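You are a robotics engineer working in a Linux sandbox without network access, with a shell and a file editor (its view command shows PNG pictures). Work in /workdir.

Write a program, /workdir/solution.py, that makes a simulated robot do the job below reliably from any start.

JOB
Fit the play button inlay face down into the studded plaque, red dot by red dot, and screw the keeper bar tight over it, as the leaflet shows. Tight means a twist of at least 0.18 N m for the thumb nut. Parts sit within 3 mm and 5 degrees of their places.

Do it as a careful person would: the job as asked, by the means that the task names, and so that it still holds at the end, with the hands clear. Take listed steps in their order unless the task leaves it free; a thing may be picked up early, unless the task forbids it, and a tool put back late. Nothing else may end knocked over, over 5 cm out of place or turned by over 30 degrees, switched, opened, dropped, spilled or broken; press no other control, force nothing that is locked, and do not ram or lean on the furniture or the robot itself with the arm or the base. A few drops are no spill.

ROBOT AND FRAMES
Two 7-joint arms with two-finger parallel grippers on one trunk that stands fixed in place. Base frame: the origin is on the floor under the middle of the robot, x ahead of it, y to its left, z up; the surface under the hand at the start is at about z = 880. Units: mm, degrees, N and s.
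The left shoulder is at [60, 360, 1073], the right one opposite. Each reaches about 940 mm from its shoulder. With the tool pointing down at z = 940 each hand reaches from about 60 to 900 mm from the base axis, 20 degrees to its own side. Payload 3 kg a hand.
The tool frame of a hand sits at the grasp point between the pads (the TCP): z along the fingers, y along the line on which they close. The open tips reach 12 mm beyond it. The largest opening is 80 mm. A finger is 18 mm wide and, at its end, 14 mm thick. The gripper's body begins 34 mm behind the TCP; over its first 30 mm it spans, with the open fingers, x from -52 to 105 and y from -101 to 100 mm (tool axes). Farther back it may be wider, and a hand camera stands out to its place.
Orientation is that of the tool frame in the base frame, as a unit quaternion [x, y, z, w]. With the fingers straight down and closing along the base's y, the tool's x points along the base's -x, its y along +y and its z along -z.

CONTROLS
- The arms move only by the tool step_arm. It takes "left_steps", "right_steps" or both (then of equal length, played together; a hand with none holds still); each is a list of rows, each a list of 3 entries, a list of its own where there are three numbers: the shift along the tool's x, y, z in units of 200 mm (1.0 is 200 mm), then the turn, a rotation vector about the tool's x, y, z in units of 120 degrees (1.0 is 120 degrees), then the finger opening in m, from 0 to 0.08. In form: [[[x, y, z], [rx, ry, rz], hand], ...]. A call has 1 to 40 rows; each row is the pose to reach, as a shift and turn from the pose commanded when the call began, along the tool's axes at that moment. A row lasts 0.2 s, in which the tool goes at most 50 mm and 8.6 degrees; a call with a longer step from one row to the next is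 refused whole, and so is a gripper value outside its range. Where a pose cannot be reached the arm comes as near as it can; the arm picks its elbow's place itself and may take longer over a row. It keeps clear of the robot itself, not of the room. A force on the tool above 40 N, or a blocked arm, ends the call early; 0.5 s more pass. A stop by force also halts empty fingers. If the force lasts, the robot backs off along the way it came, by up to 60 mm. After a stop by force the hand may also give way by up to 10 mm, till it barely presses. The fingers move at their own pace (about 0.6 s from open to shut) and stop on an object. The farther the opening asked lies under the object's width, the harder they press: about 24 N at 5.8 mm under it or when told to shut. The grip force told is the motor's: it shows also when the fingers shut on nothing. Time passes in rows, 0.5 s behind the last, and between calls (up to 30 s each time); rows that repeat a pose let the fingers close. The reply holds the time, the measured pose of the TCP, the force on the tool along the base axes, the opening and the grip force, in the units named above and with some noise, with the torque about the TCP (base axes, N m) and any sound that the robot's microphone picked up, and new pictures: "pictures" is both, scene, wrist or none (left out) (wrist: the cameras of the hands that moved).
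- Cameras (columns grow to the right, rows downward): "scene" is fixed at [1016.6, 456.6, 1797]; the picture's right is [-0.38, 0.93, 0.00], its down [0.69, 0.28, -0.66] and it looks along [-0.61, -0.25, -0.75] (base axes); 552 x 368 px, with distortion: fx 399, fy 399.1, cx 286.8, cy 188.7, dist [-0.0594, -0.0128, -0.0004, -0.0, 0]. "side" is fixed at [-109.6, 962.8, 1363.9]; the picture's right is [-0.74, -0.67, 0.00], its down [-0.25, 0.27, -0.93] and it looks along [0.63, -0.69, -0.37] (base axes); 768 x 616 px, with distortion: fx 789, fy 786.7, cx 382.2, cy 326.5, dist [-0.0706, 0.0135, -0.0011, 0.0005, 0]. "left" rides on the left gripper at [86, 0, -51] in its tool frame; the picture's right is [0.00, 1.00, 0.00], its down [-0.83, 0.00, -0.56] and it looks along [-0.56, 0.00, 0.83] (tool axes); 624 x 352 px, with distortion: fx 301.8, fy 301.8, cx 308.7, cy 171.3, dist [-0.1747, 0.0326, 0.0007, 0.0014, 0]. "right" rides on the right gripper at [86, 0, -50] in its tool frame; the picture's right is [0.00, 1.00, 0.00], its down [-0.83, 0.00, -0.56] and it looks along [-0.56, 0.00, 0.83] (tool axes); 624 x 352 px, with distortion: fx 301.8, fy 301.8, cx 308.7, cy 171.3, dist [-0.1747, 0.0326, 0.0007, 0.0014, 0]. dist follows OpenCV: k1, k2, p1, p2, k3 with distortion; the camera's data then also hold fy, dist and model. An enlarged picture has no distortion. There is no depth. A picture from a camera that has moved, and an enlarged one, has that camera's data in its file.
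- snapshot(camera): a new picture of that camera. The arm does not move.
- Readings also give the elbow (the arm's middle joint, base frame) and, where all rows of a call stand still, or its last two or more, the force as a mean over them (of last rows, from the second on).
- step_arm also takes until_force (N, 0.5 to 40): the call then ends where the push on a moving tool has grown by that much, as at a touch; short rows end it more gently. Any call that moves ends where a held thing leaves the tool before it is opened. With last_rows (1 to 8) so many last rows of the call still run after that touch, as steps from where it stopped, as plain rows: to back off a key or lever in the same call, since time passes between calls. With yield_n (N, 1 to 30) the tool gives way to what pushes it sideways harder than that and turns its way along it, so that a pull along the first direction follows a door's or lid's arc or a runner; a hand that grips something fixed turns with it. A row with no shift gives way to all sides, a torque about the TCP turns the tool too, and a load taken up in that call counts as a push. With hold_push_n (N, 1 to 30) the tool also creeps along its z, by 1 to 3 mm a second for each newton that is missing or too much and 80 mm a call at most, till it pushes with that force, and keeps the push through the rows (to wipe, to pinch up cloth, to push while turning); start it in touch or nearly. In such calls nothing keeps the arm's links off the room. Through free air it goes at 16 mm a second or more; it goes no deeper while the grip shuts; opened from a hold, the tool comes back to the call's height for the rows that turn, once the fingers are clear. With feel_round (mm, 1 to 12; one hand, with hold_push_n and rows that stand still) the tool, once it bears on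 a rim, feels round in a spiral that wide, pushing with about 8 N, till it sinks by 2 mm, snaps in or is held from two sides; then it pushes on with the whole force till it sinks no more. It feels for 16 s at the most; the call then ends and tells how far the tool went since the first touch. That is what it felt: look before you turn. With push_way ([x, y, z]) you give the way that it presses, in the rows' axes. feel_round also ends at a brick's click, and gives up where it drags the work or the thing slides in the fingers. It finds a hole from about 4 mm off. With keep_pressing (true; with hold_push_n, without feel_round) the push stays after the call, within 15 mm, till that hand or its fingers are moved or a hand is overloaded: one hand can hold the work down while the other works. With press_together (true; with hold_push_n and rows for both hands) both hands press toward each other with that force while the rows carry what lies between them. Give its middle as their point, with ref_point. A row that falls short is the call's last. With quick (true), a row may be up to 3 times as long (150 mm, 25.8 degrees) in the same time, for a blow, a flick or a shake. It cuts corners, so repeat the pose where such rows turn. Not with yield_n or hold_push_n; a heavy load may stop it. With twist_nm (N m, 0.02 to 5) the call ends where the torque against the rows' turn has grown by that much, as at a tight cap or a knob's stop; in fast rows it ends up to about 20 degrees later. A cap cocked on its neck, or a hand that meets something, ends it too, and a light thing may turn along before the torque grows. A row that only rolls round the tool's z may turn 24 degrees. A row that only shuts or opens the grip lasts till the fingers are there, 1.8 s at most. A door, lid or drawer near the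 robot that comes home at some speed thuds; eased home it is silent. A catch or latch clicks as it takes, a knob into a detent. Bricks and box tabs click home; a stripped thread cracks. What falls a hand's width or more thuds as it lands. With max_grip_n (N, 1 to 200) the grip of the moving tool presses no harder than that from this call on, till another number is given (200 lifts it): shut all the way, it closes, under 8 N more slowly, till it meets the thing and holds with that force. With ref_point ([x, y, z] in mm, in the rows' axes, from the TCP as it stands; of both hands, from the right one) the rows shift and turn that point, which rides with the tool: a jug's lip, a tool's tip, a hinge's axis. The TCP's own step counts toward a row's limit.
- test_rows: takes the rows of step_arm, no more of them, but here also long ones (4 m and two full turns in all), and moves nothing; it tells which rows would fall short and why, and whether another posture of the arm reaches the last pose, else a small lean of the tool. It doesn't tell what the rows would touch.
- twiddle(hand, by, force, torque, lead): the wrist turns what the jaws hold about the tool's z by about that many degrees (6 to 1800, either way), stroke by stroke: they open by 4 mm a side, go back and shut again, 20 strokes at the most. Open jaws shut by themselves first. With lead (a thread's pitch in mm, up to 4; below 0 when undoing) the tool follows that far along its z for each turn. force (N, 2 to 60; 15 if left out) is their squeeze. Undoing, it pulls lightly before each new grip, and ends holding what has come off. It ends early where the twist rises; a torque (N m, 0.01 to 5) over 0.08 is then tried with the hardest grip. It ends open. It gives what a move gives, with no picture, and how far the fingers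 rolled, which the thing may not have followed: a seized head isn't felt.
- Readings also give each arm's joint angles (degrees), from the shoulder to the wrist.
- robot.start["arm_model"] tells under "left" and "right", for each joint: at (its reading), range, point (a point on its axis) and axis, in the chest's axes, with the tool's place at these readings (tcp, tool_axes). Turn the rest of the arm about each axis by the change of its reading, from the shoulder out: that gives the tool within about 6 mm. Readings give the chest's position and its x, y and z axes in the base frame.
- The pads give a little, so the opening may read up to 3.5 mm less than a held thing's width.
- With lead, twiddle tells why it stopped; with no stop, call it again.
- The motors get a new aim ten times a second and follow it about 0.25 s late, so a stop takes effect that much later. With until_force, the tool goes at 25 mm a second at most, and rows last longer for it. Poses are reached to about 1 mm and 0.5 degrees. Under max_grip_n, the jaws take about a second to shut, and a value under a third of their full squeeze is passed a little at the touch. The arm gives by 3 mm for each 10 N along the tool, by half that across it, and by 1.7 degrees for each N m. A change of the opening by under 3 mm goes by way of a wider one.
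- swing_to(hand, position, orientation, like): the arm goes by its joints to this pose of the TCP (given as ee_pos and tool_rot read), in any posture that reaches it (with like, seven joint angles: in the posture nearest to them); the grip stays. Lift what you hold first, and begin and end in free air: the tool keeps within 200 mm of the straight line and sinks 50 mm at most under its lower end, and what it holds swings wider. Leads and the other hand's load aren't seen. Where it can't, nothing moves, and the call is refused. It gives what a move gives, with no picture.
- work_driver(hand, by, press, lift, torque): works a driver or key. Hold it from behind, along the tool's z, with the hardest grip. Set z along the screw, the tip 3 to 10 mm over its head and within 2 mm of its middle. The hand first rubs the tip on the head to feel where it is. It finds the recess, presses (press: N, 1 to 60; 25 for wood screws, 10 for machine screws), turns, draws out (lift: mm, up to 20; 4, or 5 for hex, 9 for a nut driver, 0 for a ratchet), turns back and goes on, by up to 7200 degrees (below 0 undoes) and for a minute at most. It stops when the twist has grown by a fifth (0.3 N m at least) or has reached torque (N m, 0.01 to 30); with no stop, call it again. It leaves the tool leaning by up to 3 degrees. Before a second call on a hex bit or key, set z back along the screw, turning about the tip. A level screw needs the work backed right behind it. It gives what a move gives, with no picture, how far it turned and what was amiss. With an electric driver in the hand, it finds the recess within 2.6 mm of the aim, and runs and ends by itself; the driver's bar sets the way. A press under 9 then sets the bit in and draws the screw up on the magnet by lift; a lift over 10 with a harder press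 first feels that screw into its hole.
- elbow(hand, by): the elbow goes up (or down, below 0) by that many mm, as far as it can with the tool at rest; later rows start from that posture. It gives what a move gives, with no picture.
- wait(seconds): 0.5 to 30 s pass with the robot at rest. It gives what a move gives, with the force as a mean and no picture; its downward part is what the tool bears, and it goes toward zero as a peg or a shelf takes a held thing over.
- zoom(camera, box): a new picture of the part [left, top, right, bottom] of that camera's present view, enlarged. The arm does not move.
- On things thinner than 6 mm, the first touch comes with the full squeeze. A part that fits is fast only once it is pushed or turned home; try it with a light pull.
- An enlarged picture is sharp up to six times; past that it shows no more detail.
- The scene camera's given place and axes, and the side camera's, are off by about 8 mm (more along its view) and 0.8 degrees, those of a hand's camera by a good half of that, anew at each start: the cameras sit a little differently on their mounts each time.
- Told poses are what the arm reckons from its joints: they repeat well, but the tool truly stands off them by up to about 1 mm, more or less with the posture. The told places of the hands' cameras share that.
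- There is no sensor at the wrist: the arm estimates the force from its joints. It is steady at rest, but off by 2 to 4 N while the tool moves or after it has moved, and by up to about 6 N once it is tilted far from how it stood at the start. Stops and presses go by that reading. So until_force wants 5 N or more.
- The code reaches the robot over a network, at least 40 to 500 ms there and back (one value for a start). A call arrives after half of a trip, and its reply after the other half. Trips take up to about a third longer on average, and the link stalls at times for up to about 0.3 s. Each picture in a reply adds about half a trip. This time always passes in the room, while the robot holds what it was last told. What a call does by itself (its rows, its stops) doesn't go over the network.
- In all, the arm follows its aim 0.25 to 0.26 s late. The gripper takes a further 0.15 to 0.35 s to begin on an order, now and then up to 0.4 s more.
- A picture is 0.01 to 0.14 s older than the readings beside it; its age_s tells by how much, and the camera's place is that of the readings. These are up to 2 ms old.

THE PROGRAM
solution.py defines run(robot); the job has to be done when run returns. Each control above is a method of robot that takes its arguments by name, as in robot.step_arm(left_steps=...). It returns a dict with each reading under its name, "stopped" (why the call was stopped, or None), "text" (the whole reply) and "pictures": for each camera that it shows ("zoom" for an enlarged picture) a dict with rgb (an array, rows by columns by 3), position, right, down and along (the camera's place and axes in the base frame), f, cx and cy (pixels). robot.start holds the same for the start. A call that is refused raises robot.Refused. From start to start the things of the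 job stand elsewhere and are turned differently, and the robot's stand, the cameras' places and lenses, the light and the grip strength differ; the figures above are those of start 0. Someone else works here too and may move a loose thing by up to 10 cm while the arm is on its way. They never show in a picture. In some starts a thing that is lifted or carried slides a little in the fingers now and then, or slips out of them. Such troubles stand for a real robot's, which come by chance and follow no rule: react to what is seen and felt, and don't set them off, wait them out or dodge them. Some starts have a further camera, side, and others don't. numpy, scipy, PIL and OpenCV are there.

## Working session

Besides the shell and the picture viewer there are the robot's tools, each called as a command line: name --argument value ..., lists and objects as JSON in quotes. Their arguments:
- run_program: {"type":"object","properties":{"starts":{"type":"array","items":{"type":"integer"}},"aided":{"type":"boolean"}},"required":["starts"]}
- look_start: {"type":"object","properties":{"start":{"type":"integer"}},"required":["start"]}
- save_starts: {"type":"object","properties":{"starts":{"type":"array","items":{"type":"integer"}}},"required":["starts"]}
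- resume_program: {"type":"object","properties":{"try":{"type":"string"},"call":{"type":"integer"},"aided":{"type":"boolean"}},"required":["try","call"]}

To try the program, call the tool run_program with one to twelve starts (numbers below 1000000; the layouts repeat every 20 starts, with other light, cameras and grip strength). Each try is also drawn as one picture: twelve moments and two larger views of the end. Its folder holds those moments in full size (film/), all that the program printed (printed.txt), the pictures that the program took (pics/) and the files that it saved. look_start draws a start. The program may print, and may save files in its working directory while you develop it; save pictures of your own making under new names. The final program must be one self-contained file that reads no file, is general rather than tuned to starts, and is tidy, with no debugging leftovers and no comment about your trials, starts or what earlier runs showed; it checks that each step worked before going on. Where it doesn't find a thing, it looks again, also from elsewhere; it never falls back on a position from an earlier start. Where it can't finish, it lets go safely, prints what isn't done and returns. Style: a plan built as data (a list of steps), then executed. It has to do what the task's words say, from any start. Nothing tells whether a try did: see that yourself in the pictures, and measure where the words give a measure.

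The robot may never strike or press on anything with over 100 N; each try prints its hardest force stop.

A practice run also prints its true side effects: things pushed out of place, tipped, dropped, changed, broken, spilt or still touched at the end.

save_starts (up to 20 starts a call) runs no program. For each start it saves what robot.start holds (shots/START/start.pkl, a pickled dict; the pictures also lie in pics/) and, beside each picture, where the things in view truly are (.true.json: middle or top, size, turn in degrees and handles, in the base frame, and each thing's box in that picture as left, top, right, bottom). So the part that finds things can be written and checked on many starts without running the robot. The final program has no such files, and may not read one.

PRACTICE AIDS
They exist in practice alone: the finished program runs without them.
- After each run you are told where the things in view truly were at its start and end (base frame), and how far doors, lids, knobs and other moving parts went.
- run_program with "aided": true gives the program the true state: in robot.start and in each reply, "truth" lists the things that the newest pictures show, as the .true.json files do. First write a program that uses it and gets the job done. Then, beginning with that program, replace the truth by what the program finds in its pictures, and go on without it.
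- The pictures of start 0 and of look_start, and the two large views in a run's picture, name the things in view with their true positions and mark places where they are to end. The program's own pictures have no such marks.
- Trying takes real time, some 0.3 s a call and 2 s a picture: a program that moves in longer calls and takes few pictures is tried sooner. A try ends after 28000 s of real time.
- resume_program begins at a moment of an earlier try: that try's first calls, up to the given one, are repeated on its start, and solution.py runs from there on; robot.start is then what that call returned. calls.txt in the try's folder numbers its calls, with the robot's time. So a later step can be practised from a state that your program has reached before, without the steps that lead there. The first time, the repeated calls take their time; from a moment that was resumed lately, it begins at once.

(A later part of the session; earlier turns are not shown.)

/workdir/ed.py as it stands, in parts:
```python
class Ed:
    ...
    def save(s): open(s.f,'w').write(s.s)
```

run_program --starts '[321,323,324,325,327,328,330,331,332,334,337,339]'

```text
start 321: the program ran to its end; ended at 688 s after 376 calls; force stops 0; side effects: none; picture: runs/042_start321/film.png
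truly, at the start (base frame, mm): play button inlay middle [505.0, 195.0, 908.0], turned -90.0 degrees; keeper bar middle [379.0, -141.0, 890.0], turned 89.0 degrees; thumb nut middle [625.0, -231.0, 890.0], turned 174.0 degrees; thumb nut middle [498.0, -167.0, 901.0], turned -173.0 degrees; lid middle [850.0, 285.0, 1008.0], turned -80.0 degrees; glue gun switch middle [843.0, 165.0, 1001.0], slid to 0.0 (shut 0.0, open 8.0); mixing cup middle [675.0, 115.0, 908.0], turned -90.0 degrees; resin mould middle [690.0, 275.0, 888.0], turned -90.0 degrees; hot glue gun middle [824.0, 165.0, 949.0], turned 180.0 degrees; glue gun trigger middle [829.0, 165.0, 935.0], slid to -0.0 (shut 0.0, open 10.0); painted plaque middle [639.0, -473.0, 936.0], turned -90.0 degrees; paint pyramid middle [576.0, -430.0, 903.0], turned -91.0 degrees; resin bottle middle [850.0, 285.0, 946.0], turned -80.0 degrees; paint pyramid middle [697.0, -420.0, 903.0], turned -52.0 degrees; studded plaque middle [505.0, 20.0, 918.0], turned -90.0 degrees; button kit board middle [505.0, 20.0, 892.0], turned -90.0 degrees
truly, at the end (base frame, mm): play button inlay middle [530.0, 20.0, 910.0], turned -91.0 degrees; keeper bar middle [529.0, 21.0, 920.0], turned 89.0 degrees; thumb nut middle [531.0, 77.0, 931.0], turned 107.0 degrees; thumb nut middle [529.0, -37.0, 931.0], turned -9.0 degrees; play button leaflet middle [525.0, 575.0, 1013.0], turned -87.0 degrees; painted plaque middle [639.0, -473.0, 936.0], turned -90.0 degrees; paint pyramid middle [576.0, -430.0, 903.0], turned -91.0 degrees; paint pyramid middle [593.0, -535.0, 903.0], turned -79.0 degrees; paint pyramid middle [697.0, -420.0, 903.0], turned -52.0 degrees; lid middle [685.0, 585.0, 936.0], turned -90.0 degrees; resin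 mould middle [690.0, 275.0, 888.0], turned -90.0 degrees; glitter jar middle [685.0, 585.0, 909.0], turned -90.0 degrees; paint pyramid middle [717.0, -534.0, 903.0], turned -82.0 degrees
truly, parts that move: glue gun switch slides from 0 (shut) to 8 (open) mm: 0 at the start, 0 to 0 on the way, 0 at the end; glue gun trigger slides from 0 (shut) to 10 (open) mm: -0 at the start, -0 to -0 on the way, -0 at the end
done: find the plaque
done: measure it with the right camera
done: measure it with the left camera
done: fit the inlay into the pocket
done: lay the keeper bar over the studs
done: put a nut on the right stud
done: run the right nut down
done: put a nut on the left stud
the nut bears 0.25 N m
done: tighten the left nut
the nut bears 0.39 N m
done: tighten the right nut
the nut bears 0.35 N m
done: go over the left nut again
the nut bears 0.29 N m
done: go over the right nut again
the inlay sits 1.2 mm and 0.9 degrees from its place
the keeper bar sits 1.5 mm and 0.5 degrees from its place
the thumb nut sits 0.5 mm and 0.2 degrees from its place
the thumb nut sits 1.1 mm and 0.1 degrees from its place
done: check the work

start 323: the program ran to its end; ended at 638 s after 336 calls; force stops 0; side effects: none; picture: runs/042_start323/film.png
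truly, at the start (base frame, mm): play button inlay middle [505.0, 95.0, 908.0], turned -90.0 degrees; keeper bar middle [552.0, -216.0, 899.0], turned -17.0 degrees; thumb nut middle [402.0, -274.0, 901.0], turned 118.0 degrees; thumb nut middle [524.0, -354.0, 886.0], turned -40.0 degrees; studded plaque middle [505.0, -80.0, 918.0], turned -90.0 degrees; button kit board middle [505.0, -80.0, 892.0], turned -90.0 degrees; paint pyramid middle [576.0, -530.0, 903.0], turned -91.0 degrees; painted plaque middle [639.0, -573.0, 936.0], turned -90.0 degrees; paint pyramid middle [697.0, -520.0, 903.0], turned -52.0 degrees; paint pyramid middle [593.0, -635.0, 903.0], turned -79.0 degrees; mixing cup middle [675.0, 15.0, 908.0], turned -90.0 degrees; paint pyramid middle [717.0, -634.0, 903.0], turned -82.0 degrees
truly, at the end (base frame, mm): play button inlay middle [531.0, -81.0, 910.0], turned -91.0 degrees; keeper bar middle [530.0, -81.0, 920.0], turned 89.0 degrees; thumb nut middle [532.0, -23.0, 931.0], turned 123.0 degrees; thumb nut middle [530.0, -137.0, 931.0], turned 138.0 degrees; play button leaflet middle [506.0, 417.0, 1013.0], turned -90.0 degrees; paint pyramid middle [576.0, -530.0, 903.0], turned -91.0 degrees; lid middle [685.0, 485.0, 936.0], turned -90.0 degrees; painted plaque middle [639.0, -573.0, 936.0], turned -90.0 degrees; glitter jar middle [685.0, 485.0, 909.0], turned -90.0 degrees; paint pyramid middle [697.0, -520.0, 903.0], turned -52.0 degrees; paint pyramid middle [593.0, -635.0, 903.0], turned -79.0 degrees; resin scale tare button middle [679.0, 575.0, 899.0], slid to -0.0 (shut 0.0, open 2.0)
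truly, parts that move: resin scale tare button slides from 0 (shut) to 2 (open) mm: -0 at the start, -0 to -0 on the way, -0 at the end; glue gun switch slides from 0 (shut) to 8 (open) mm: 0 at the start, 0 to 0 on the way, 0 at the end; glue gun trigger slides from 0 (shut) to 10 (open) mm: -0 at the start, -0 to -0 on the way, -0 at the end
done: find the plaque
done: measure it with the right camera
done: measure it with the left camera
done: fit the inlay into the pocket
done: lay the keeper bar over the studs
done: put a nut on the right stud
done: run the right nut down
done: put a nut on the left stud
the nut bears 0.24 N m
done: tighten the left nut
the nut bears 0.27 N m
done: tighten the right nut
the nut bears 0.22 N m
done: go over the left nut again
the nut bears 0.25 N m
done: go over the right nut again
the inlay sits 0.8 mm and 0.6 degrees from its place
the keeper bar sits 1.3 mm and 0.9 degrees from its place
the thumb nut sits 0.4 mm and 0.1 degrees from its place
the thumb nut sits 0.3 mm and 0.2 degrees from its place
done: check the work

start 324: the program ran to its end; ended at 601 s after 378 calls; force stops 0; side effects: none; picture: runs/042_start324/film.png
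truly, at the start (base frame, mm): play button inlay middle [555.0, 195.0, 908.0], turned -90.0 degrees; keeper bar middle [639.0, -191.0, 899.0], turned -116.0 degrees; thumb nut middle [435.0, -130.0, 890.0], turned -30.0 degrees; thumb nut middle [625.0, 125.0, 901.0], turned 59.0 degrees; studded plaque middle [555.0, 20.0, 918.0], turned -90.0 degrees; button kit board middle [555.0, 20.0, 892.0], turned -90.0 degrees; mixing cup middle [725.0, 115.0, 908.0], turned -90.0 degrees; resin mould middle [740.0, 275.0, 888.0], turned -90.0 degrees; paint pyramid middle [626.0, -430.0, 903.0], turned -91.0 degrees; cork mat middle [800.0, -75.0, 882.0], turned -88.0 degrees; painted plaque middle [689.0, -473.0, 936.0], turned -90.0 degrees; glue gun switch middle [893.0, 165.0, 1001.0], slid to 0.0 (shut 0.0, open 8.0); play button leaflet middle [541.0, 552.0, 1013.0], turned -92.0 degrees; paint pyramid middle [748.0, -420.0, 903.0], turned -52.0 degrees; glue gun trigger middle [879.0, 165.0, 935.0], slid to -0.0 (shut 0.0, open 10.0); lid middle [900.0, 285.0, 1008.0], turned -80.0 degrees
truly, at the end (base frame, mm): play button inlay middle [580.0, 19.0, 910.0], turned -91.0 degrees; keeper bar middle [579.0, 20.0, 920.0], turned -91.0 degrees; thumb nut middle [579.0, -37.0, 931.0], turned 140.0 degrees; thumb nut middle [581.0, 77.0, 931.0], turned -99.0 degrees; play button leaflet middle [541.0, 552.0, 1013.0], turned -92.0 degrees; paint pyramid middle [626.0, -430.0, 903.0], turned -91.0 degrees; painted plaque middle [689.0, -473.0, 936.0], turned -90.0 degrees; paint pyramid middle [643.0, -535.0, 903.0], turned -79.0 degrees; paint pyramid middle [748.0, -420.0, 903.0], turned -52.0 degrees; lid middle [735.0, 585.0, 936.0], turned -90.0 degrees
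truly, parts that move: glue gun switch slides from 0 (shut) to 8 (open) mm: 0 at the start, 0 to 0 on the way, 0 at the end; glue gun trigger slides from 0 (shut) to 10 (open) mm: -0 at the start, -0 to -0 on the way, -0 at the end
done: find the plaque
done: measure it with the right camera
done: measure it with the left camera
done: fit the inlay into the pocket
the keeper bar is no longer where it was; trying again
done: lay the keeper bar over the studs
the thumb nut left the fingers; trying again
the thumb nut left the fingers; trying again
done: put a nut on the right stud
done: run the right nut down
done: put a nut on the left stud
the nut bears 0.23 N m
done: tighten the left nut
the nut bears 0.40 N m
done: tighten the right nut
the nut bears 0.35 N m
done: go over the left nut again
the nut bears 0.32 N m
done: go over the right nut again
the inlay sits 0.5 mm and 0.7 degrees from its place
the keeper bar sits 1.4 mm and 0.8 degrees from its place
the thumb nut sits 0.9 mm and 0.3 degrees from its place
the thumb nut sits 1.3 mm and 0.3 degrees from its place
done: check the work

start 325: the program ran to its end; ended at 530 s after 297 calls; force stops 0; side effects: none; picture: runs/042_start325/film.png
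truly, at the start (base frame, mm): play button inlay middle [505.0, 195.0, 908.0], turned -90.0 degrees; keeper bar middle [505.0, -115.0, 899.0], turned 0.0 degrees; thumb nut middle [401.0, -170.0, 901.0], turned -68.0 degrees; thumb nut middle [568.0, -239.0, 901.0], turned -34.0 degrees; mixing cup middle [675.0, 115.0, 908.0], turned -90.0 degrees; studded plaque middle [505.0, 20.0, 918.0], turned -90.0 degrees; glue gun switch middle [843.0, 165.0, 1001.0], slid to 0.0 (shut 0.0, open 8.0); painted plaque middle [639.0, -473.0, 936.0], turned -90.0 degrees; button kit board middle [505.0, 20.0, 892.0], turned -90.0 degrees; resin mould middle [690.0, 275.0, 888.0], turned -90.0 degrees; paint pyramid middle [576.0, -430.0, 903.0], turned -91.0 degrees; hot glue gun middle [824.0, 165.0, 949.0], turned 180.0 degrees; paint pyramid middle [698.0, -420.0, 903.0], turned -52.0 degrees; lid middle [850.0, 285.0, 1008.0], turned -80.0 degrees; glue gun trigger middle [829.0, 165.0, 935.0], slid to -0.0 (shut 0.0, open 10.0); paint pyramid middle [593.0, -535.0, 903.0], turned -79.0 degrees
truly, at the end (base frame, mm): play button inlay middle [530.0, 20.0, 910.0], turned -91.0 degrees; keeper bar middle [530.0, 21.0, 920.0], turned 89.0 degrees; thumb nut middle [531.0, 77.0, 931.0], turned -65.0 degrees; thumb nut middle [530.0, -37.0, 931.0], turned 123.0 degrees; play button leaflet middle [511.0, 533.0, 1013.0], turned -98.0 degrees; painted plaque middle [639.0, -473.0, 936.0], turned -90.0 degrees; paint pyramid middle [576.0, -430.0, 903.0], turned -91.0 degrees; paint pyramid middle [593.0, -535.0, 903.0], turned -79.0 degrees; paint pyramid middle [698.0, -420.0, 903.0], turned -52.0 degrees; lid middle [685.0, 585.0, 936.0], turned -90.0 degrees; resin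 mould middle [690.0, 275.0, 888.0], turned -90.0 degrees; paint pyramid middle [717.0, -534.0, 903.0], turned -82.0 degrees; glitter jar middle [685.0, 585.0, 909.0], turned -90.0 degrees
truly, parts that move: glue gun switch slides from 0 (shut) to 8 (open) mm: 0 at the start, 0 to 0 on the way, 0 at the end; glue gun trigger slides from 0 (shut) to 10 (open) mm: -0 at the start, -0 to -0 on the way, -0 at the end
done: find the plaque
done: measure it with the right camera
done: measure it with the left camera
done: fit the inlay into the pocket
done: lay the keeper bar over the studs
done: put a nut on the right stud
done: run the right nut down
done: put a nut on the left stud
the nut bears 0.25 N m
done: tighten the left nut
the nut bears 0.24 N m
done: tighten the right nut
the nut bears 0.34 N m
done: go over the left nut again
the nut bears 0.46 N m
done: go over the right nut again
the inlay sits 0.6 mm and 0.6 degrees from its place
the keeper bar sits 1.4 mm and 0.9 degrees from its place
the thumb nut sits 0.7 mm and 0.4 degrees from its place
the thumb nut sits 0.9 mm and 0.2 degrees from its place
done: check the work

start 327: the program ran to its end; ended at 568 s after 354 calls; force stops 0; side effects: none; picture: runs/042_start327/film.png
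truly, at the start (base frame, mm): play button inlay middle [655.0, 145.0, 908.0], turned -90.0 degrees; keeper bar middle [694.0, -184.0, 899.0], turned 10.0 degrees; thumb nut middle [603.0, -333.0, 886.0], turned -147.0 degrees; thumb nut middle [535.0, -273.0, 890.0], turned 91.0 degrees; studded plaque middle [655.0, -30.0, 918.0], turned -90.0 degrees; button kit board middle [655.0, -30.0, 892.0], turned -90.0 degrees; paint pyramid middle [726.0, -480.0, 903.0], turned -91.0 degrees; painted plaque middle [789.0, -523.0, 936.0], turned -90.0 degrees; paint pyramid middle [743.0, -585.0, 903.0], turned -79.0 degrees; paint pyramid middle [848.0, -470.0, 903.0], turned -52.0 degrees; mixing cup middle [825.0, 65.0, 908.0], turned -90.0 degrees
truly, at the end (base frame, mm): play button inlay middle [679.0, -31.0, 910.0], turned -91.0 degrees; keeper bar middle [678.0, -31.0, 920.0], turned 89.0 degrees; thumb nut middle [680.0, 27.0, 931.0], turned -128.0 degrees; thumb nut middle [679.0, -87.0, 931.0], turned -179.0 degrees; play button leaflet middle [659.0, 461.0, 1013.0], turned -88.0 degrees; paint pyramid middle [726.0, -480.0, 903.0], turned -91.0 degrees
truly, parts that move: glue gun switch slides from 0 (shut) to 8 (open) mm: 0 at the start, 0 to 0 on the way, 0 at the end; curing start key slides from 0 (shut) to 2 (open) mm: -0 at the start, -0 to -0 on the way, -0 at the end; glue gun trigger slides from 0 (shut) to 10 (open) mm: -0 at the start, -0 to -0 on the way, -0 at the end
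done: find the plaque
done: measure it with the right camera
done: measure it with the left camera
done: fit the inlay into the pocket
done: lay the keeper bar over the studs
done: put a nut on the right stud
done: run the right nut down
the thumb nut is no longer where it was; trying again
done: put a nut on the left stud
the nut bears 0.23 N m
done: tighten the left nut
the nut bears 0.40 N m
done: tighten the right nut
the nut bears 0.24 N m
done: go over the left nut again
the nut bears 0.24 N m
done: go over the right nut again
the inlay sits 0.8 mm and 0.6 degrees from its place
the keeper bar sits 1.3 mm and 0.7 degrees from its place
the thumb nut sits 0.1 mm and 0.2 degrees from its place
the thumb nut sits 0.3 mm and 0.2 degrees from its place
done: check the work

start 328: the program ran to its end; ended at 711 s after 460 calls; force stops 0; side effects: none; picture: runs/042_start328/film.png
truly, at the start (base frame, mm): play button inlay middle [605.0, 145.0, 908.0], turned -90.0 degrees; keeper bar middle [654.0, -258.0, 899.0], turned -94.0 degrees; thumb nut middle [729.0, -242.0, 886.0], turned -74.0 degrees; thumb nut middle [549.0, -333.0, 886.0], turned 48.0 degrees; studded plaque middle [605.0, -30.0, 918.0], turned -90.0 degrees; button kit board middle [605.0, -30.0, 892.0], turned -90.0 degrees; paint pyramid middle [676.0, -480.0, 903.0], turned -91.0 degrees; mixing cup middle [775.0, 65.0, 908.0], turned -90.0 degrees; painted plaque middle [739.0, -523.0, 936.0], turned -90.0 degrees; resin mould middle [790.0, 225.0, 888.0], turned -90.0 degrees; paint pyramid middle [693.0, -585.0, 903.0], turned -79.0 degrees; paint pyramid middle [798.0, -470.0, 903.0], turned -52.0 degrees; glue gun switch middle [943.0, 115.0, 1001.0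], slid to 0.0 (shut 0.0, open 8.0)
truly, at the end (base frame, mm): play button inlay middle [630.0, -30.0, 910.0], turned -91.0 degrees; keeper bar middle [629.0, -31.0, 920.0], turned -91.0 degrees; thumb nut middle [630.0, -87.0, 931.0], turned 17.0 degrees; thumb nut middle [631.0, 27.0, 931.0], turned 89.0 degrees; play button leaflet middle [633.0, 521.0, 1013.0], turned -93.0 degrees; paint pyramid middle [676.0, -480.0, 903.0], turned -91.0 degrees; painted plaque middle [739.0, -523.0, 936.0], turned -90.0 degrees; paint pyramid middle [693.0, -585.0, 903.0], turned -79.0 degrees
truly, parts that move: glue gun switch slides from 0 (shut) to 8 (open) mm: 0 at the start, 0 to 0 on the way, 0 at the end; glue gun trigger slides from 0 (shut) to 10 (open) mm: -0 at the start, -0 to -0 on the way, -0 at the end
done: find the plaque
done: measure it with the right camera
done: measure it with the left camera
done: fit the inlay into the pocket
done: lay the keeper bar over the studs
done: put a nut on the right stud
done: run the right nut down
the thumb nut is no longer where it was; trying again
done: put a nut on the left stud
the nut bears 0.22 N m
done: tighten the left nut
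the nut bears 0.22 N m
done: tighten the right nut
the nut bears 0.30 N m
done: go over the left nut again
the nut bears 0.29 N m
done: go over the right nut again
the inlay sits 0.9 mm and 0.8 degrees from its place
the keeper bar sits 1.4 mm and 0.9 degrees from its place
the thumb nut sits 0.1 mm and 0.1 degrees from its place
the thumb nut sits 0.9 mm and 0.5 degrees from its place
done: check the work

start 330: the program ran to its end; ended at 631 s after 323 calls; force stops 0; side effects: none; picture: runs/042_start330/film.png
truly, at the start (base frame, mm): play button inlay middle [455.0, 245.0, 908.0], turned -90.0 degrees; keeper bar middle [354.0, -112.0, 899.0], turned -98.0 degrees; thumb nut middle [580.0, 48.0, 887.0], turned 56.0 degrees; thumb nut middle [468.0, -151.0, 901.0], turned 137.0 degrees; mixing cup middle [625.0, 165.0, 908.0], turned -90.0 degrees; glue gun switch middle [793.0, 215.0, 1001.0], slid to 0.0 (shut 0.0, open 8.0); resin mould middle [640.0, 325.0, 888.0], turned -90.0 degrees; studded plaque middle [455.0, 70.0, 918.0], turned -90.0 degrees; lid middle [800.0, 335.0, 1008.0], turned -80.0 degrees; button kit board middle [455.0, 70.0, 892.0], turned -90.0 degrees; hot glue gun middle [774.0, 215.0, 949.0], turned 180.0 degrees; glue gun trigger middle [779.0, 215.0, 935.0], slid to -0.0 (shut 0.0, open 10.0); paint pyramid middle [526.0, -380.0, 903.0], turned -91.0 degrees; painted plaque middle [589.0, -423.0, 936.0], turned -90.0 degrees; resin bottle middle [800.0, 335.0, 946.0], turned -80.0 degrees; paint pyramid middle [648.0, -370.0, 903.0], turned -52.0 degrees
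truly, at the end (base frame, mm): play button inlay middle [479.0, 69.0, 910.0], turned -91.0 degrees; keeper bar middle [479.0, 71.0, 920.0], turned -91.0 degrees; thumb nut middle [481.0, 127.0, 931.0], turned -11.0 degrees; thumb nut middle [479.0, 13.0, 931.0], turned -74.0 degrees; painted plaque middle [589.0, -423.0, 936.0], turned -90.0 degrees; paint pyramid middle [526.0, -380.0, 903.0], turned -91.0 degrees; paint pyramid middle [543.0, -485.0, 903.0], turned -79.0 degrees; play button leaflet middle [450.0, 622.0, 1013.0], turned -94.0 degrees; paint pyramid middle [648.0, -370.0, 903.0], turned -52.0 degrees; paint pyramid middle [667.0, -484.0, 903.0], turned -82.0 degrees; lid middle [800.0, 335.0, 1008.0], turned -80.0 degrees; resin mould middle [640.0, 325.0, 888.0], turned -90.0 degrees; lid middle [635.0, 635.0, 936.0], turned -90.0 degrees; glue gun switch middle [793.0, 215.0, 1001.0], slid to 0.0 (shut 0.0, open 8.0); mixing cup middle [625.0, 165.0, 908.0], turned -90.0 degrees; glitter jar middle [635.0, 635.0, 909.0], turned -90.0 degrees
truly, parts that move: glue gun switch slides from 0 (shut) to 8 (open) mm: 0 at the start, 0 to 0 on the way, 0 at the end; glue gun trigger slides from 0 (shut) to 10 (open) mm: -0 at the start, -0 to -0 on the way, -0 at the end
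done: find the plaque
done: measure it with the right camera
done: measure it with the left camera
done: fit the inlay into the pocket
done: lay the keeper bar over the studs
done: put a nut on the right stud
done: run the right nut down
done: put a nut on the left stud
the nut bears 0.33 N m
done: tighten the left nut
the nut bears 0.39 N m
done: tighten the right nut
the nut bears 0.25 N m
done: go over the left nut again
the nut bears 0.21 N m
done: go over the right nut again
the inlay sits 1.4 mm and 1.1 degrees from its place
the keeper bar sits 1.6 mm and 0.6 degrees from its place
the thumb nut sits 0.8 mm and 0.2 degrees from its place
the thumb nut sits 0.6 mm and 0.2 degrees from its place
done: check the work

start 331: the program ran to its end; ended at 549 s after 347 calls; force stops 0; side effects: none; picture: runs/042_start331/film.png
truly, at the start (base frame, mm): play button inlay middle [505.0, 145.0, 908.0], turned -90.0 degrees; keeper bar middle [384.0, -206.0, 891.0], turned -89.0 degrees; thumb nut middle [486.0, -307.0, 886.0], turned -126.0 degrees; thumb nut middle [556.0, -320.0, 886.0], turned 108.0 degrees; paint pyramid middle [576.0, -480.0, 903.0], turned -91.0 degrees; painted plaque middle [639.0, -523.0, 936.0], turned -90.0 degrees; paint pyramid middle [698.0, -470.0, 903.0], turned -52.0 degrees; studded plaque middle [505.0, -30.0, 918.0], turned -90.0 degrees; paint pyramid middle [593.0, -585.0, 903.0], turned -79.0 degrees; button kit board middle [505.0, -30.0, 892.0], turned -90.0 degrees; paint pyramid middle [717.0, -584.0, 903.0], turned -82.0 degrees; cork mat middle [750.0, -125.0, 882.0], turned -88.0 degrees; mixing cup middle [675.0, 65.0, 908.0], turned -90.0 degrees
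truly, at the end (base frame, mm): play button inlay middle [530.0, -31.0, 910.0], turned -91.0 degrees; keeper bar middle [529.0, -31.0, 920.0], turned -91.0 degrees; thumb nut middle [531.0, 27.0, 931.0], turned -103.0 degrees; thumb nut middle [529.0, -87.0, 931.0], turned 160.0 degrees; play button leaflet middle [502.0, 470.0, 1013.0], turned -86.0 degrees; painted plaque middle [639.0, -523.0, 936.0], turned -90.0 degrees; paint pyramid middle [576.0, -480.0, 903.0], turned -91.0 degrees; lid middle [685.0, 535.0, 936.0], turned -90.0 degrees; paint pyramid middle [593.0, -585.0, 903.0], turned -79.0 degrees; paint pyramid middle [698.0, -470.0, 903.0], turned -52.0 degrees; glitter jar middle [685.0, 535.0, 909.0], turned -90.0 degrees
truly, parts that move: glue gun switch slides from 0 (shut) to 8 (open) mm: 0 at the start, 0 to 0 on the way, 0 at the end; glue gun trigger slides from 0 (shut) to 10 (open) mm: -0 at the start, -0 to -0 on the way, -0 at the end
done: find the plaque
done: measure it with the right camera
done: measure it with the left camera
done: fit the inlay into the pocket
done: lay the keeper bar over the studs
done: put a nut on the right stud
done: run the right nut down
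done: put a nut on the left stud
the nut bears 0.35 N m
done: tighten the left nut
the nut bears 0.36 N m
done: tighten the right nut
the nut bears 0.46 N m
done: go over the left nut again
the nut bears 0.36 N m
done: go over the right nut again
the inlay sits 1.1 mm and 1.3 degrees from its place
the keeper bar sits 1.5 mm and 0.9 degrees from its place
the thumb nut sits 0.4 mm and 0.6 degrees from its place
the thumb nut sits 0.7 mm and 0.2 degrees from its place
done: check the work

start 332: the program ran to its end; ended at 648 s after 394 calls; force stops 0; side effects: none; picture: runs/042_start332/film.png
truly, at the start (base frame, mm): play button inlay middle [605.0, 195.0, 908.0], turned -90.0 degrees; keeper bar middle [668.0, -197.0, 899.0], turned -159.0 degrees; thumb nut middle [708.0, -99.0, 901.0], turned 104.0 degrees; thumb nut middle [485.0, -200.0, 890.0], turned 92.0 degrees; studded plaque middle [605.0, 20.0, 918.0], turned -90.0 degrees; button kit board middle [605.0, 20.0, 892.0], turned -90.0 degrees; mixing cup middle [775.0, 115.0, 908.0], turned -90.0 degrees; resin mould middle [790.0, 275.0, 888.0], turned -90.0 degrees; play button leaflet middle [608.0, 542.0, 1013.0], turned -88.0 degrees; paint pyramid middle [676.0, -430.0, 903.0], turned -91.0 degrees; glue gun switch middle [943.0, 165.0, 1001.0], slid to 0.0 (shut 0.0, open 8.0); lid middle [950.0, 285.0, 1008.0], turned -80.0 degrees; painted plaque middle [739.0, -473.0, 936.0], turned -90.0 degrees; glue gun trigger middle [929.0, 165.0, 935.0], slid to -0.0 (shut 0.0, open 10.0); hot glue gun middle [924.0, 165.0, 949.0], turned 180.0 degrees
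truly, at the end (base frame, mm): play button inlay middle [631.0, 20.0, 910.0], turned -91.0 degrees; keeper bar middle [629.0, 20.0, 920.0], turned 89.0 degrees; thumb nut middle [629.0, -38.0, 931.0], turned 53.0 degrees; thumb nut middle [631.0, 76.0, 931.0], turned 20.0 degrees; play button leaflet middle [608.0, 542.0, 1013.0], turned -88.0 degrees; paint pyramid middle [676.0, -430.0, 903.0], turned -91.0 degrees; painted plaque middle [739.0, -473.0, 936.0], turned -90.0 degrees; paint pyramid middle [693.0, -535.0, 903.0], turned -79.0 degrees
truly, parts that move: glue gun switch slides from 0 (shut) to 8 (open) mm: 0 at the start, 0 to 0 on the way, 0 at the end; glue gun trigger slides from 0 (shut) to 10 (open) mm: -0 at the start, -0 to -0 on the way, -0 at the end
done: find the plaque
done: measure it with the right camera
done: measure it with the left camera
the inlay left the fingers; trying again
done: fit the inlay into the pocket
done: lay the keeper bar over the studs
done: put a nut on the right stud
done: run the right nut down
done: put a nut on the left stud
the nut bears 0.22 N m
done: tighten the left nut
the nut bears 0.39 N m
done: tighten the right nut
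the nut bears 0.23 N m
done: go over the left nut again
the nut bears 0.28 N m
done: go over the right nut again
the inlay sits 1.0 mm and 0.9 degrees from its place
the keeper bar sits 1.3 mm and 1.0 degrees from its place
the thumb nut sits 0.7 mm and 0.5 degrees from its place
the thumb nut sits 0.7 mm and 0.4 degrees from its place
done: check the work

start 334: the program ran to its end; ended at 716 s after 333 calls; force stops 0; side effects: none; picture: runs/042_start334/film.png
truly, at the start (base frame, mm): play button inlay middle [655.0, 145.0, 908.0], turned -90.0 degrees; keeper bar middle [607.0, -183.0, 899.0], turned 9.0 degrees; thumb nut middle [694.0, -263.0, 901.0], turned 131.0 degrees; thumb nut middle [569.0, -325.0, 886.0], turned -149.0 degrees; studded plaque middle [655.0, -30.0, 918.0], turned -90.0 degrees; mixing cup middle [825.0, 65.0, 908.0], turned -90.0 degrees; button kit board middle [655.0, -30.0, 892.0], turned -90.0 degrees; resin mould middle [840.0, 225.0, 888.0], turned -90.0 degrees; glue gun switch middle [993.0, 115.0, 1001.0], slid to 0.0 (shut 0.0, open 8.0); lid middle [1000.0, 235.0, 1008.0], turned -80.0 degrees; hot glue gun middle [974.0, 115.0, 949.0], turned 180.0 degrees; glue gun trigger middle [979.0, 115.0, 935.0], slid to -0.0 (shut 0.0, open 10.0); play button leaflet middle [649.0, 508.0, 1013.0], turned -88.0 degrees; resin bottle middle [1000.0, 235.0, 946.0], turned -80.0 degrees; paint pyramid middle [726.0, -480.0, 903.0], turned -91.0 degrees; cork mat middle [900.0, -125.0, 882.0], turned -88.0 degrees
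truly, at the end (base frame, mm): play button inlay middle [680.0, -29.0, 910.0], turned -90.0 degrees; keeper bar middle [679.0, -28.0, 920.0], turned 90.0 degrees; thumb nut middle [680.0, -86.0, 931.0], turned -54.0 degrees; thumb nut middle [681.0, 28.0, 931.0], turned -79.0 degrees; play button leaflet middle [649.0, 508.0, 1013.0], turned -88.0 degrees; paint pyramid middle [726.0, -480.0, 903.0], turned -91.0 degrees
truly, parts that move: glue gun switch slides from 0 (shut) to 8 (open) mm: 0 at the start, 0 to 0 on the way, 0 at the end; glue gun trigger slides from 0 (shut) to 10 (open) mm: -0 at the start, -0 to -0 on the way, -0 at the end
done: find the plaque
done: measure it with the right camera
done: measure it with the left camera
the inlay left the fingers; trying again
done: fit the inlay into the pocket
done: lay the keeper bar over the studs
done: put a nut on the right stud
done: run the right nut down
done: put a nut on the left stud
the nut bears 0.37 N m
done: tighten the left nut
the nut bears 0.28 N m
done: tighten the right nut
the nut bears 0.39 N m
done: go over the left nut again
the nut bears 0.37 N m
done: go over the right nut again
the inlay sits 0.8 mm and 0.8 degrees from its place
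the keeper bar sits 1.5 mm and 0.6 degrees from its place
the thumb nut sits 0.7 mm and 0.6 degrees from its place
the thumb nut sits 1.3 mm and 0.2 degrees from its place
done: check the work

start 337: the program ran to its end; ended at 504 s after 324 calls; force stops 0; side effects: none; picture: runs/042_start337/film.png
truly, at the start (base frame, mm): play button inlay middle [555.0, 95.0, 908.0], turned -90.0 degrees; keeper bar middle [595.0, -254.0, 899.0], turned -128.0 degrees; thumb nut middle [511.0, -331.0, 901.0], turned 66.0 degrees; thumb nut middle [475.0, -282.0, 901.0], turned -28.0 degrees; mixing cup middle [725.0, 15.0, 908.0], turned -90.0 degrees; studded plaque middle [555.0, -80.0, 918.0], turned -90.0 degrees; glue gun switch middle [893.0, 65.0, 1001.0], slid to 0.0 (shut 0.0, open 8.0); button kit board middle [555.0, -80.0, 892.0], turned -90.0 degrees; resin mould middle [740.0, 175.0, 888.0], turned -90.0 degrees; lid middle [900.0, 185.0, 1008.0], turned -80.0 degrees; hot glue gun middle [874.0, 65.0, 949.0], turned 180.0 degrees; paint pyramid middle [626.0, -530.0, 903.0], turned -91.0 degrees; resin bottle middle [900.0, 185.0, 946.0], turned -80.0 degrees; painted plaque middle [689.0, -573.0, 936.0], turned -90.0 degrees; cork mat middle [800.0, -175.0, 882.0], turned -88.0 degrees
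truly, at the end (base frame, mm): play button inlay middle [579.0, -81.0, 910.0], turned -91.0 degrees; keeper bar middle [579.0, -80.0, 920.0], turned -91.0 degrees; thumb nut middle [581.0, -23.0, 931.0], turned 93.0 degrees; thumb nut middle [579.0, -137.0, 931.0], turned 135.0 degrees; play button leaflet middle [535.0, 431.0, 1013.0], turned -90.0 degrees; paint pyramid middle [626.0, -530.0, 903.0], turned -91.0 degrees; painted plaque middle [689.0, -573.0, 936.0], turned -90.0 degrees; lid middle [735.0, 485.0, 936.0], turned -90.0 degrees; glitter jar middle [735.0, 485.0, 909.0], turned -90.0 degrees; paint pyramid middle [643.0, -635.0, 903.0], turned -79.0 degrees
truly, parts that move: glue gun switch slides from 0 (shut) to 8 (open) mm: 0 at the start, 0 to 0 on the way, 0 at the end; glue gun trigger slides from 0 (shut) to 10 (open) mm: -0 at the start, -0 to -0 on the way, -0 at the end
done: find the plaque
done: measure it with the right camera
done: measure it with the left camera
done: fit the inlay into the pocket
the keeper bar is no longer where it was; trying again
done: lay the keeper bar over the studs
done: put a nut on the right stud
done: run the right nut down
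done: put a nut on the left stud
the nut bears 0.31 N m
done: tighten the left nut
the nut bears 0.26 N m
done: tighten the right nut
the nut bears 0.39 N m
done: go over the left nut again
the nut bears 0.24 N m
done: go over the right nut again
the inlay sits 1.2 mm and 0.7 degrees from its place
the keeper bar sits 1.4 mm and 0.9 degrees from its place
the thumb nut sits 0.1 mm and 0.3 degrees from its place
the thumb nut sits 1.5 mm and 0.4 degrees from its place
done: check the work

start 339: the program ran to its end; ended at 559 s after 347 calls; force stops 0; side effects: none; picture: runs/042_start339/film.png
truly, at the start (base frame, mm): play button inlay middle [605.0, 145.0, 908.0], turned -90.0 degrees; keeper bar middle [640.0, -227.0, 899.0], turned -22.0 degrees; thumb nut middle [527.0, -211.0, 901.0], turned -152.0 degrees; thumb nut middle [646.0, -317.0, 886.0], turned 124.0 degrees; studded plaque middle [605.0, -30.0, 918.0], turned -90.0 degrees; paint pyramid middle [676.0, -480.0, 903.0], turned -91.0 degrees; button kit board middle [605.0, -30.0, 892.0], turned -90.0 degrees; painted plaque middle [739.0, -523.0, 936.0], turned -90.0 degrees; mixing cup middle [775.0, 65.0, 908.0], turned -90.0 degrees; paint pyramid middle [693.0, -585.0, 903.0], turned -79.0 degrees; play button leaflet middle [593.0, 488.0, 1013.0], turned -91.0 degrees; resin mould middle [790.0, 225.0, 888.0], turned -90.0 degrees; paint pyramid middle [798.0, -470.0, 903.0], turned -52.0 degrees
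truly, at the end (base frame, mm): play button inlay middle [630.0, -30.0, 910.0], turned -91.0 degrees; keeper bar middle [629.0, -30.0, 920.0], turned 89.0 degrees; thumb nut middle [630.0, -87.0, 931.0], turned -4.0 degrees; thumb nut middle [631.0, 27.0, 931.0], turned 138.0 degrees; play button leaflet middle [593.0, 488.0, 1013.0], turned -91.0 degrees; paint pyramid middle [676.0, -480.0, 903.0], turned -91.0 degrees; painted plaque middle [739.0, -523.0, 936.0], turned -90.0 degrees; paint pyramid middle [693.0, -585.0, 903.0], turned -79.0 degrees
truly, parts that move: glue gun switch slides from 0 (shut) to 8 (open) mm: 0 at the start, 0 to 0 on the way, 0 at the end; glue gun trigger slides from 0 (shut) to 10 (open) mm: -0 at the start, -0 to -0 on the way, -0 at the end
done: find the plaque
done: measure it with the right camera
done: measure it with the left camera
the inlay left the fingers; trying again
done: fit the inlay into the pocket
done: lay the keeper bar over the studs
done: put a nut on the right stud
done: run the right nut down
the thumb nut left the fingers; trying again
done: put a nut on the left stud
the nut bears 0.33 N m
done: tighten the left nut
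the nut bears 0.30 N m
done: tighten the right nut
the nut bears 0.34 N m
done: go over the left nut again
the nut bears 0.32 N m
done: go over the right nut again
the inlay sits 0.4 mm and 0.4 degrees from its place
the keeper bar sits 1.4 mm and 0.9 degrees from its place
the thumb nut sits 0.5 mm and 0.3 degrees from its place
the thumb nut sits 1.9 mm and 0.7 degrees from its place
done: check the work
```

View /workdir/runs/042_start324/film.png

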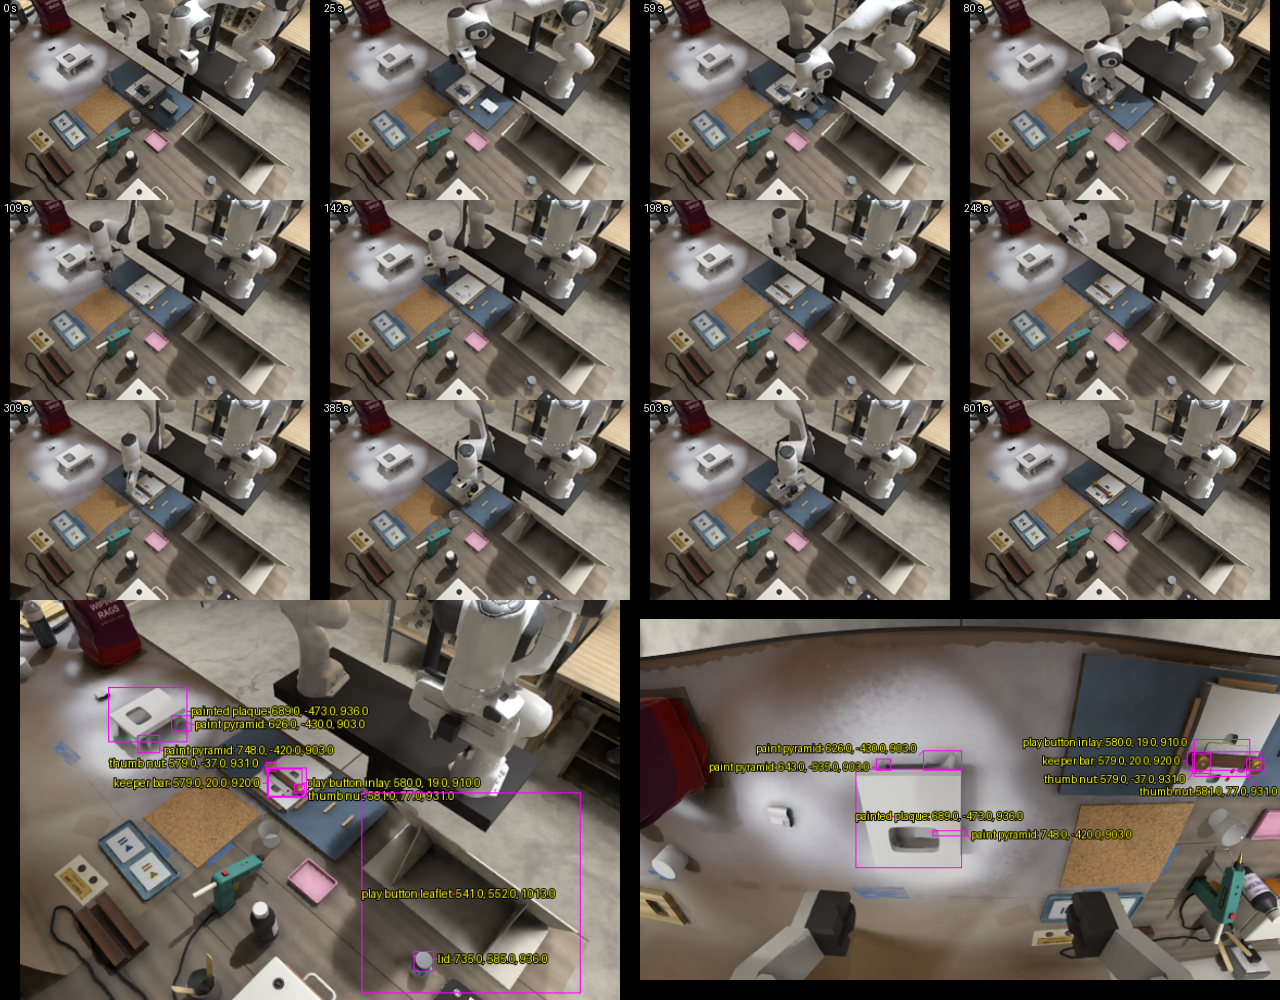

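```bash
cd /workdir; cp cand_041.py core.py; cmp solution.py cand_041.py && cmp solution.py runs/042_start324/solution.py && echo same; grep -nE "open\(|truth|import " solution.py; python3 - <<'E'
from PIL import Image, ImageDraw
import glob
ss=[321,323,324,325,327,328,330,331,332,334,337,339]
W,H=390,300
im=Image.new('RGB',(W*4,H*3))
for i,s in enumerate(ss):
    f=sorted(glob.glob(f'runs/042_start{s}/pics/*_zoom.png'))[-8]
    a=Image.open(f).convert('RGB'); a.thumbnail((W,H-12))
    im.paste(a,((i%4)*W,(i//4)*H+12))
    ImageDraw.Draw(im).text(((i%4)*W,(i//4)*H),str(s),fill='yellow')
im.save('/tmp/ends.png')
E
```

```text
same
8:from contextlib import suppress
9:from dataclasses import dataclass
10:from itertools import product
12:import cv2
13:import numpy as np
14:from numpy.linalg import inv, norm
15:from scipy.spatial.transform import Rotation
```

View /tmp/ends.png

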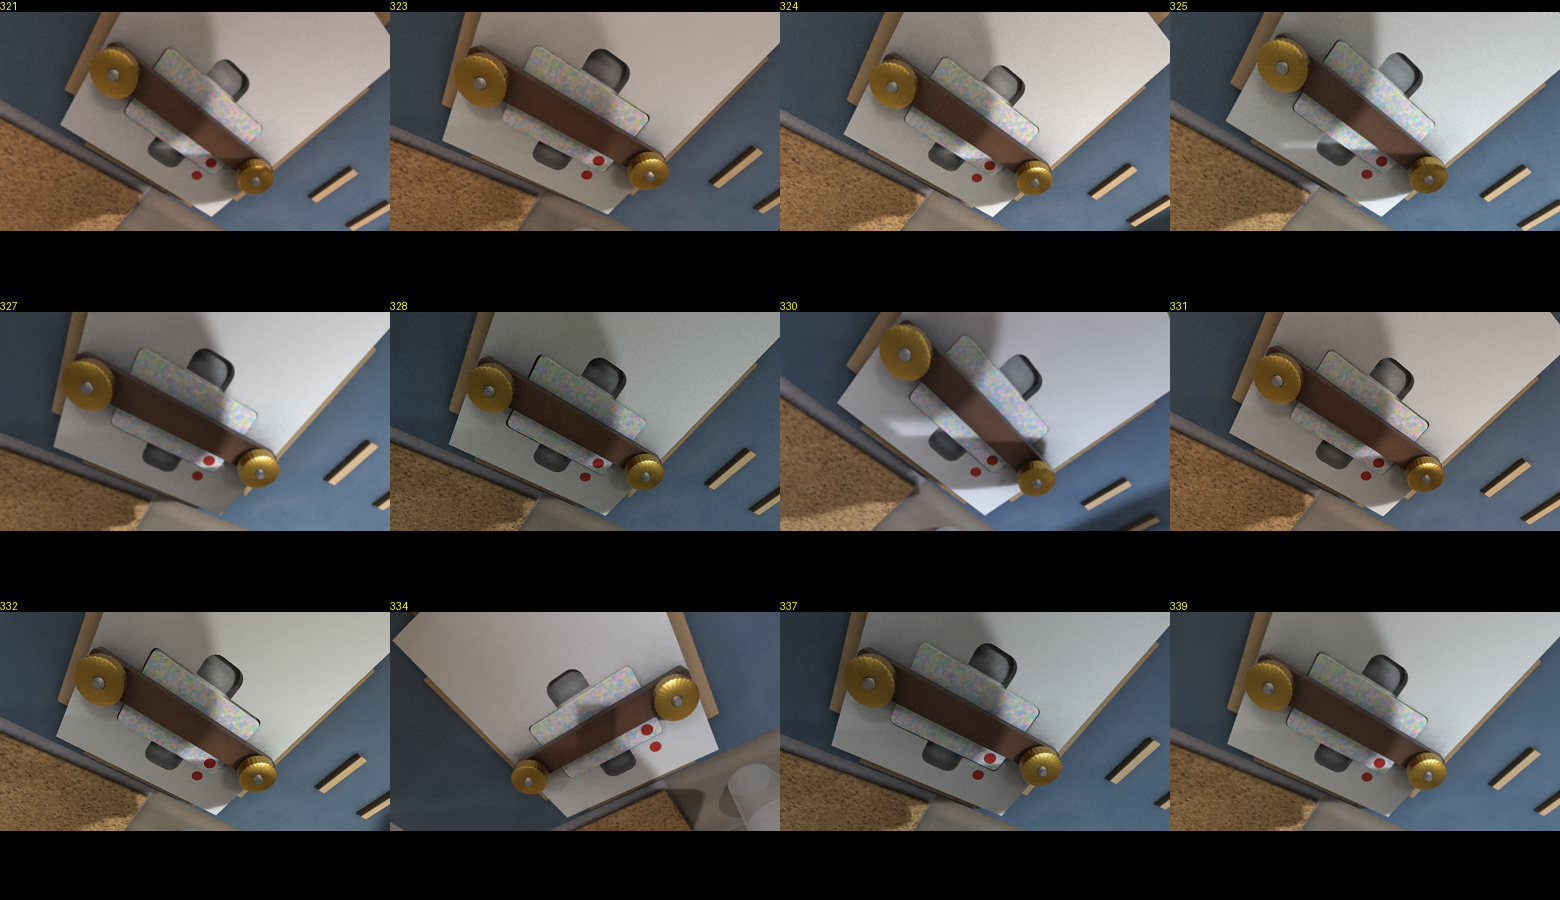

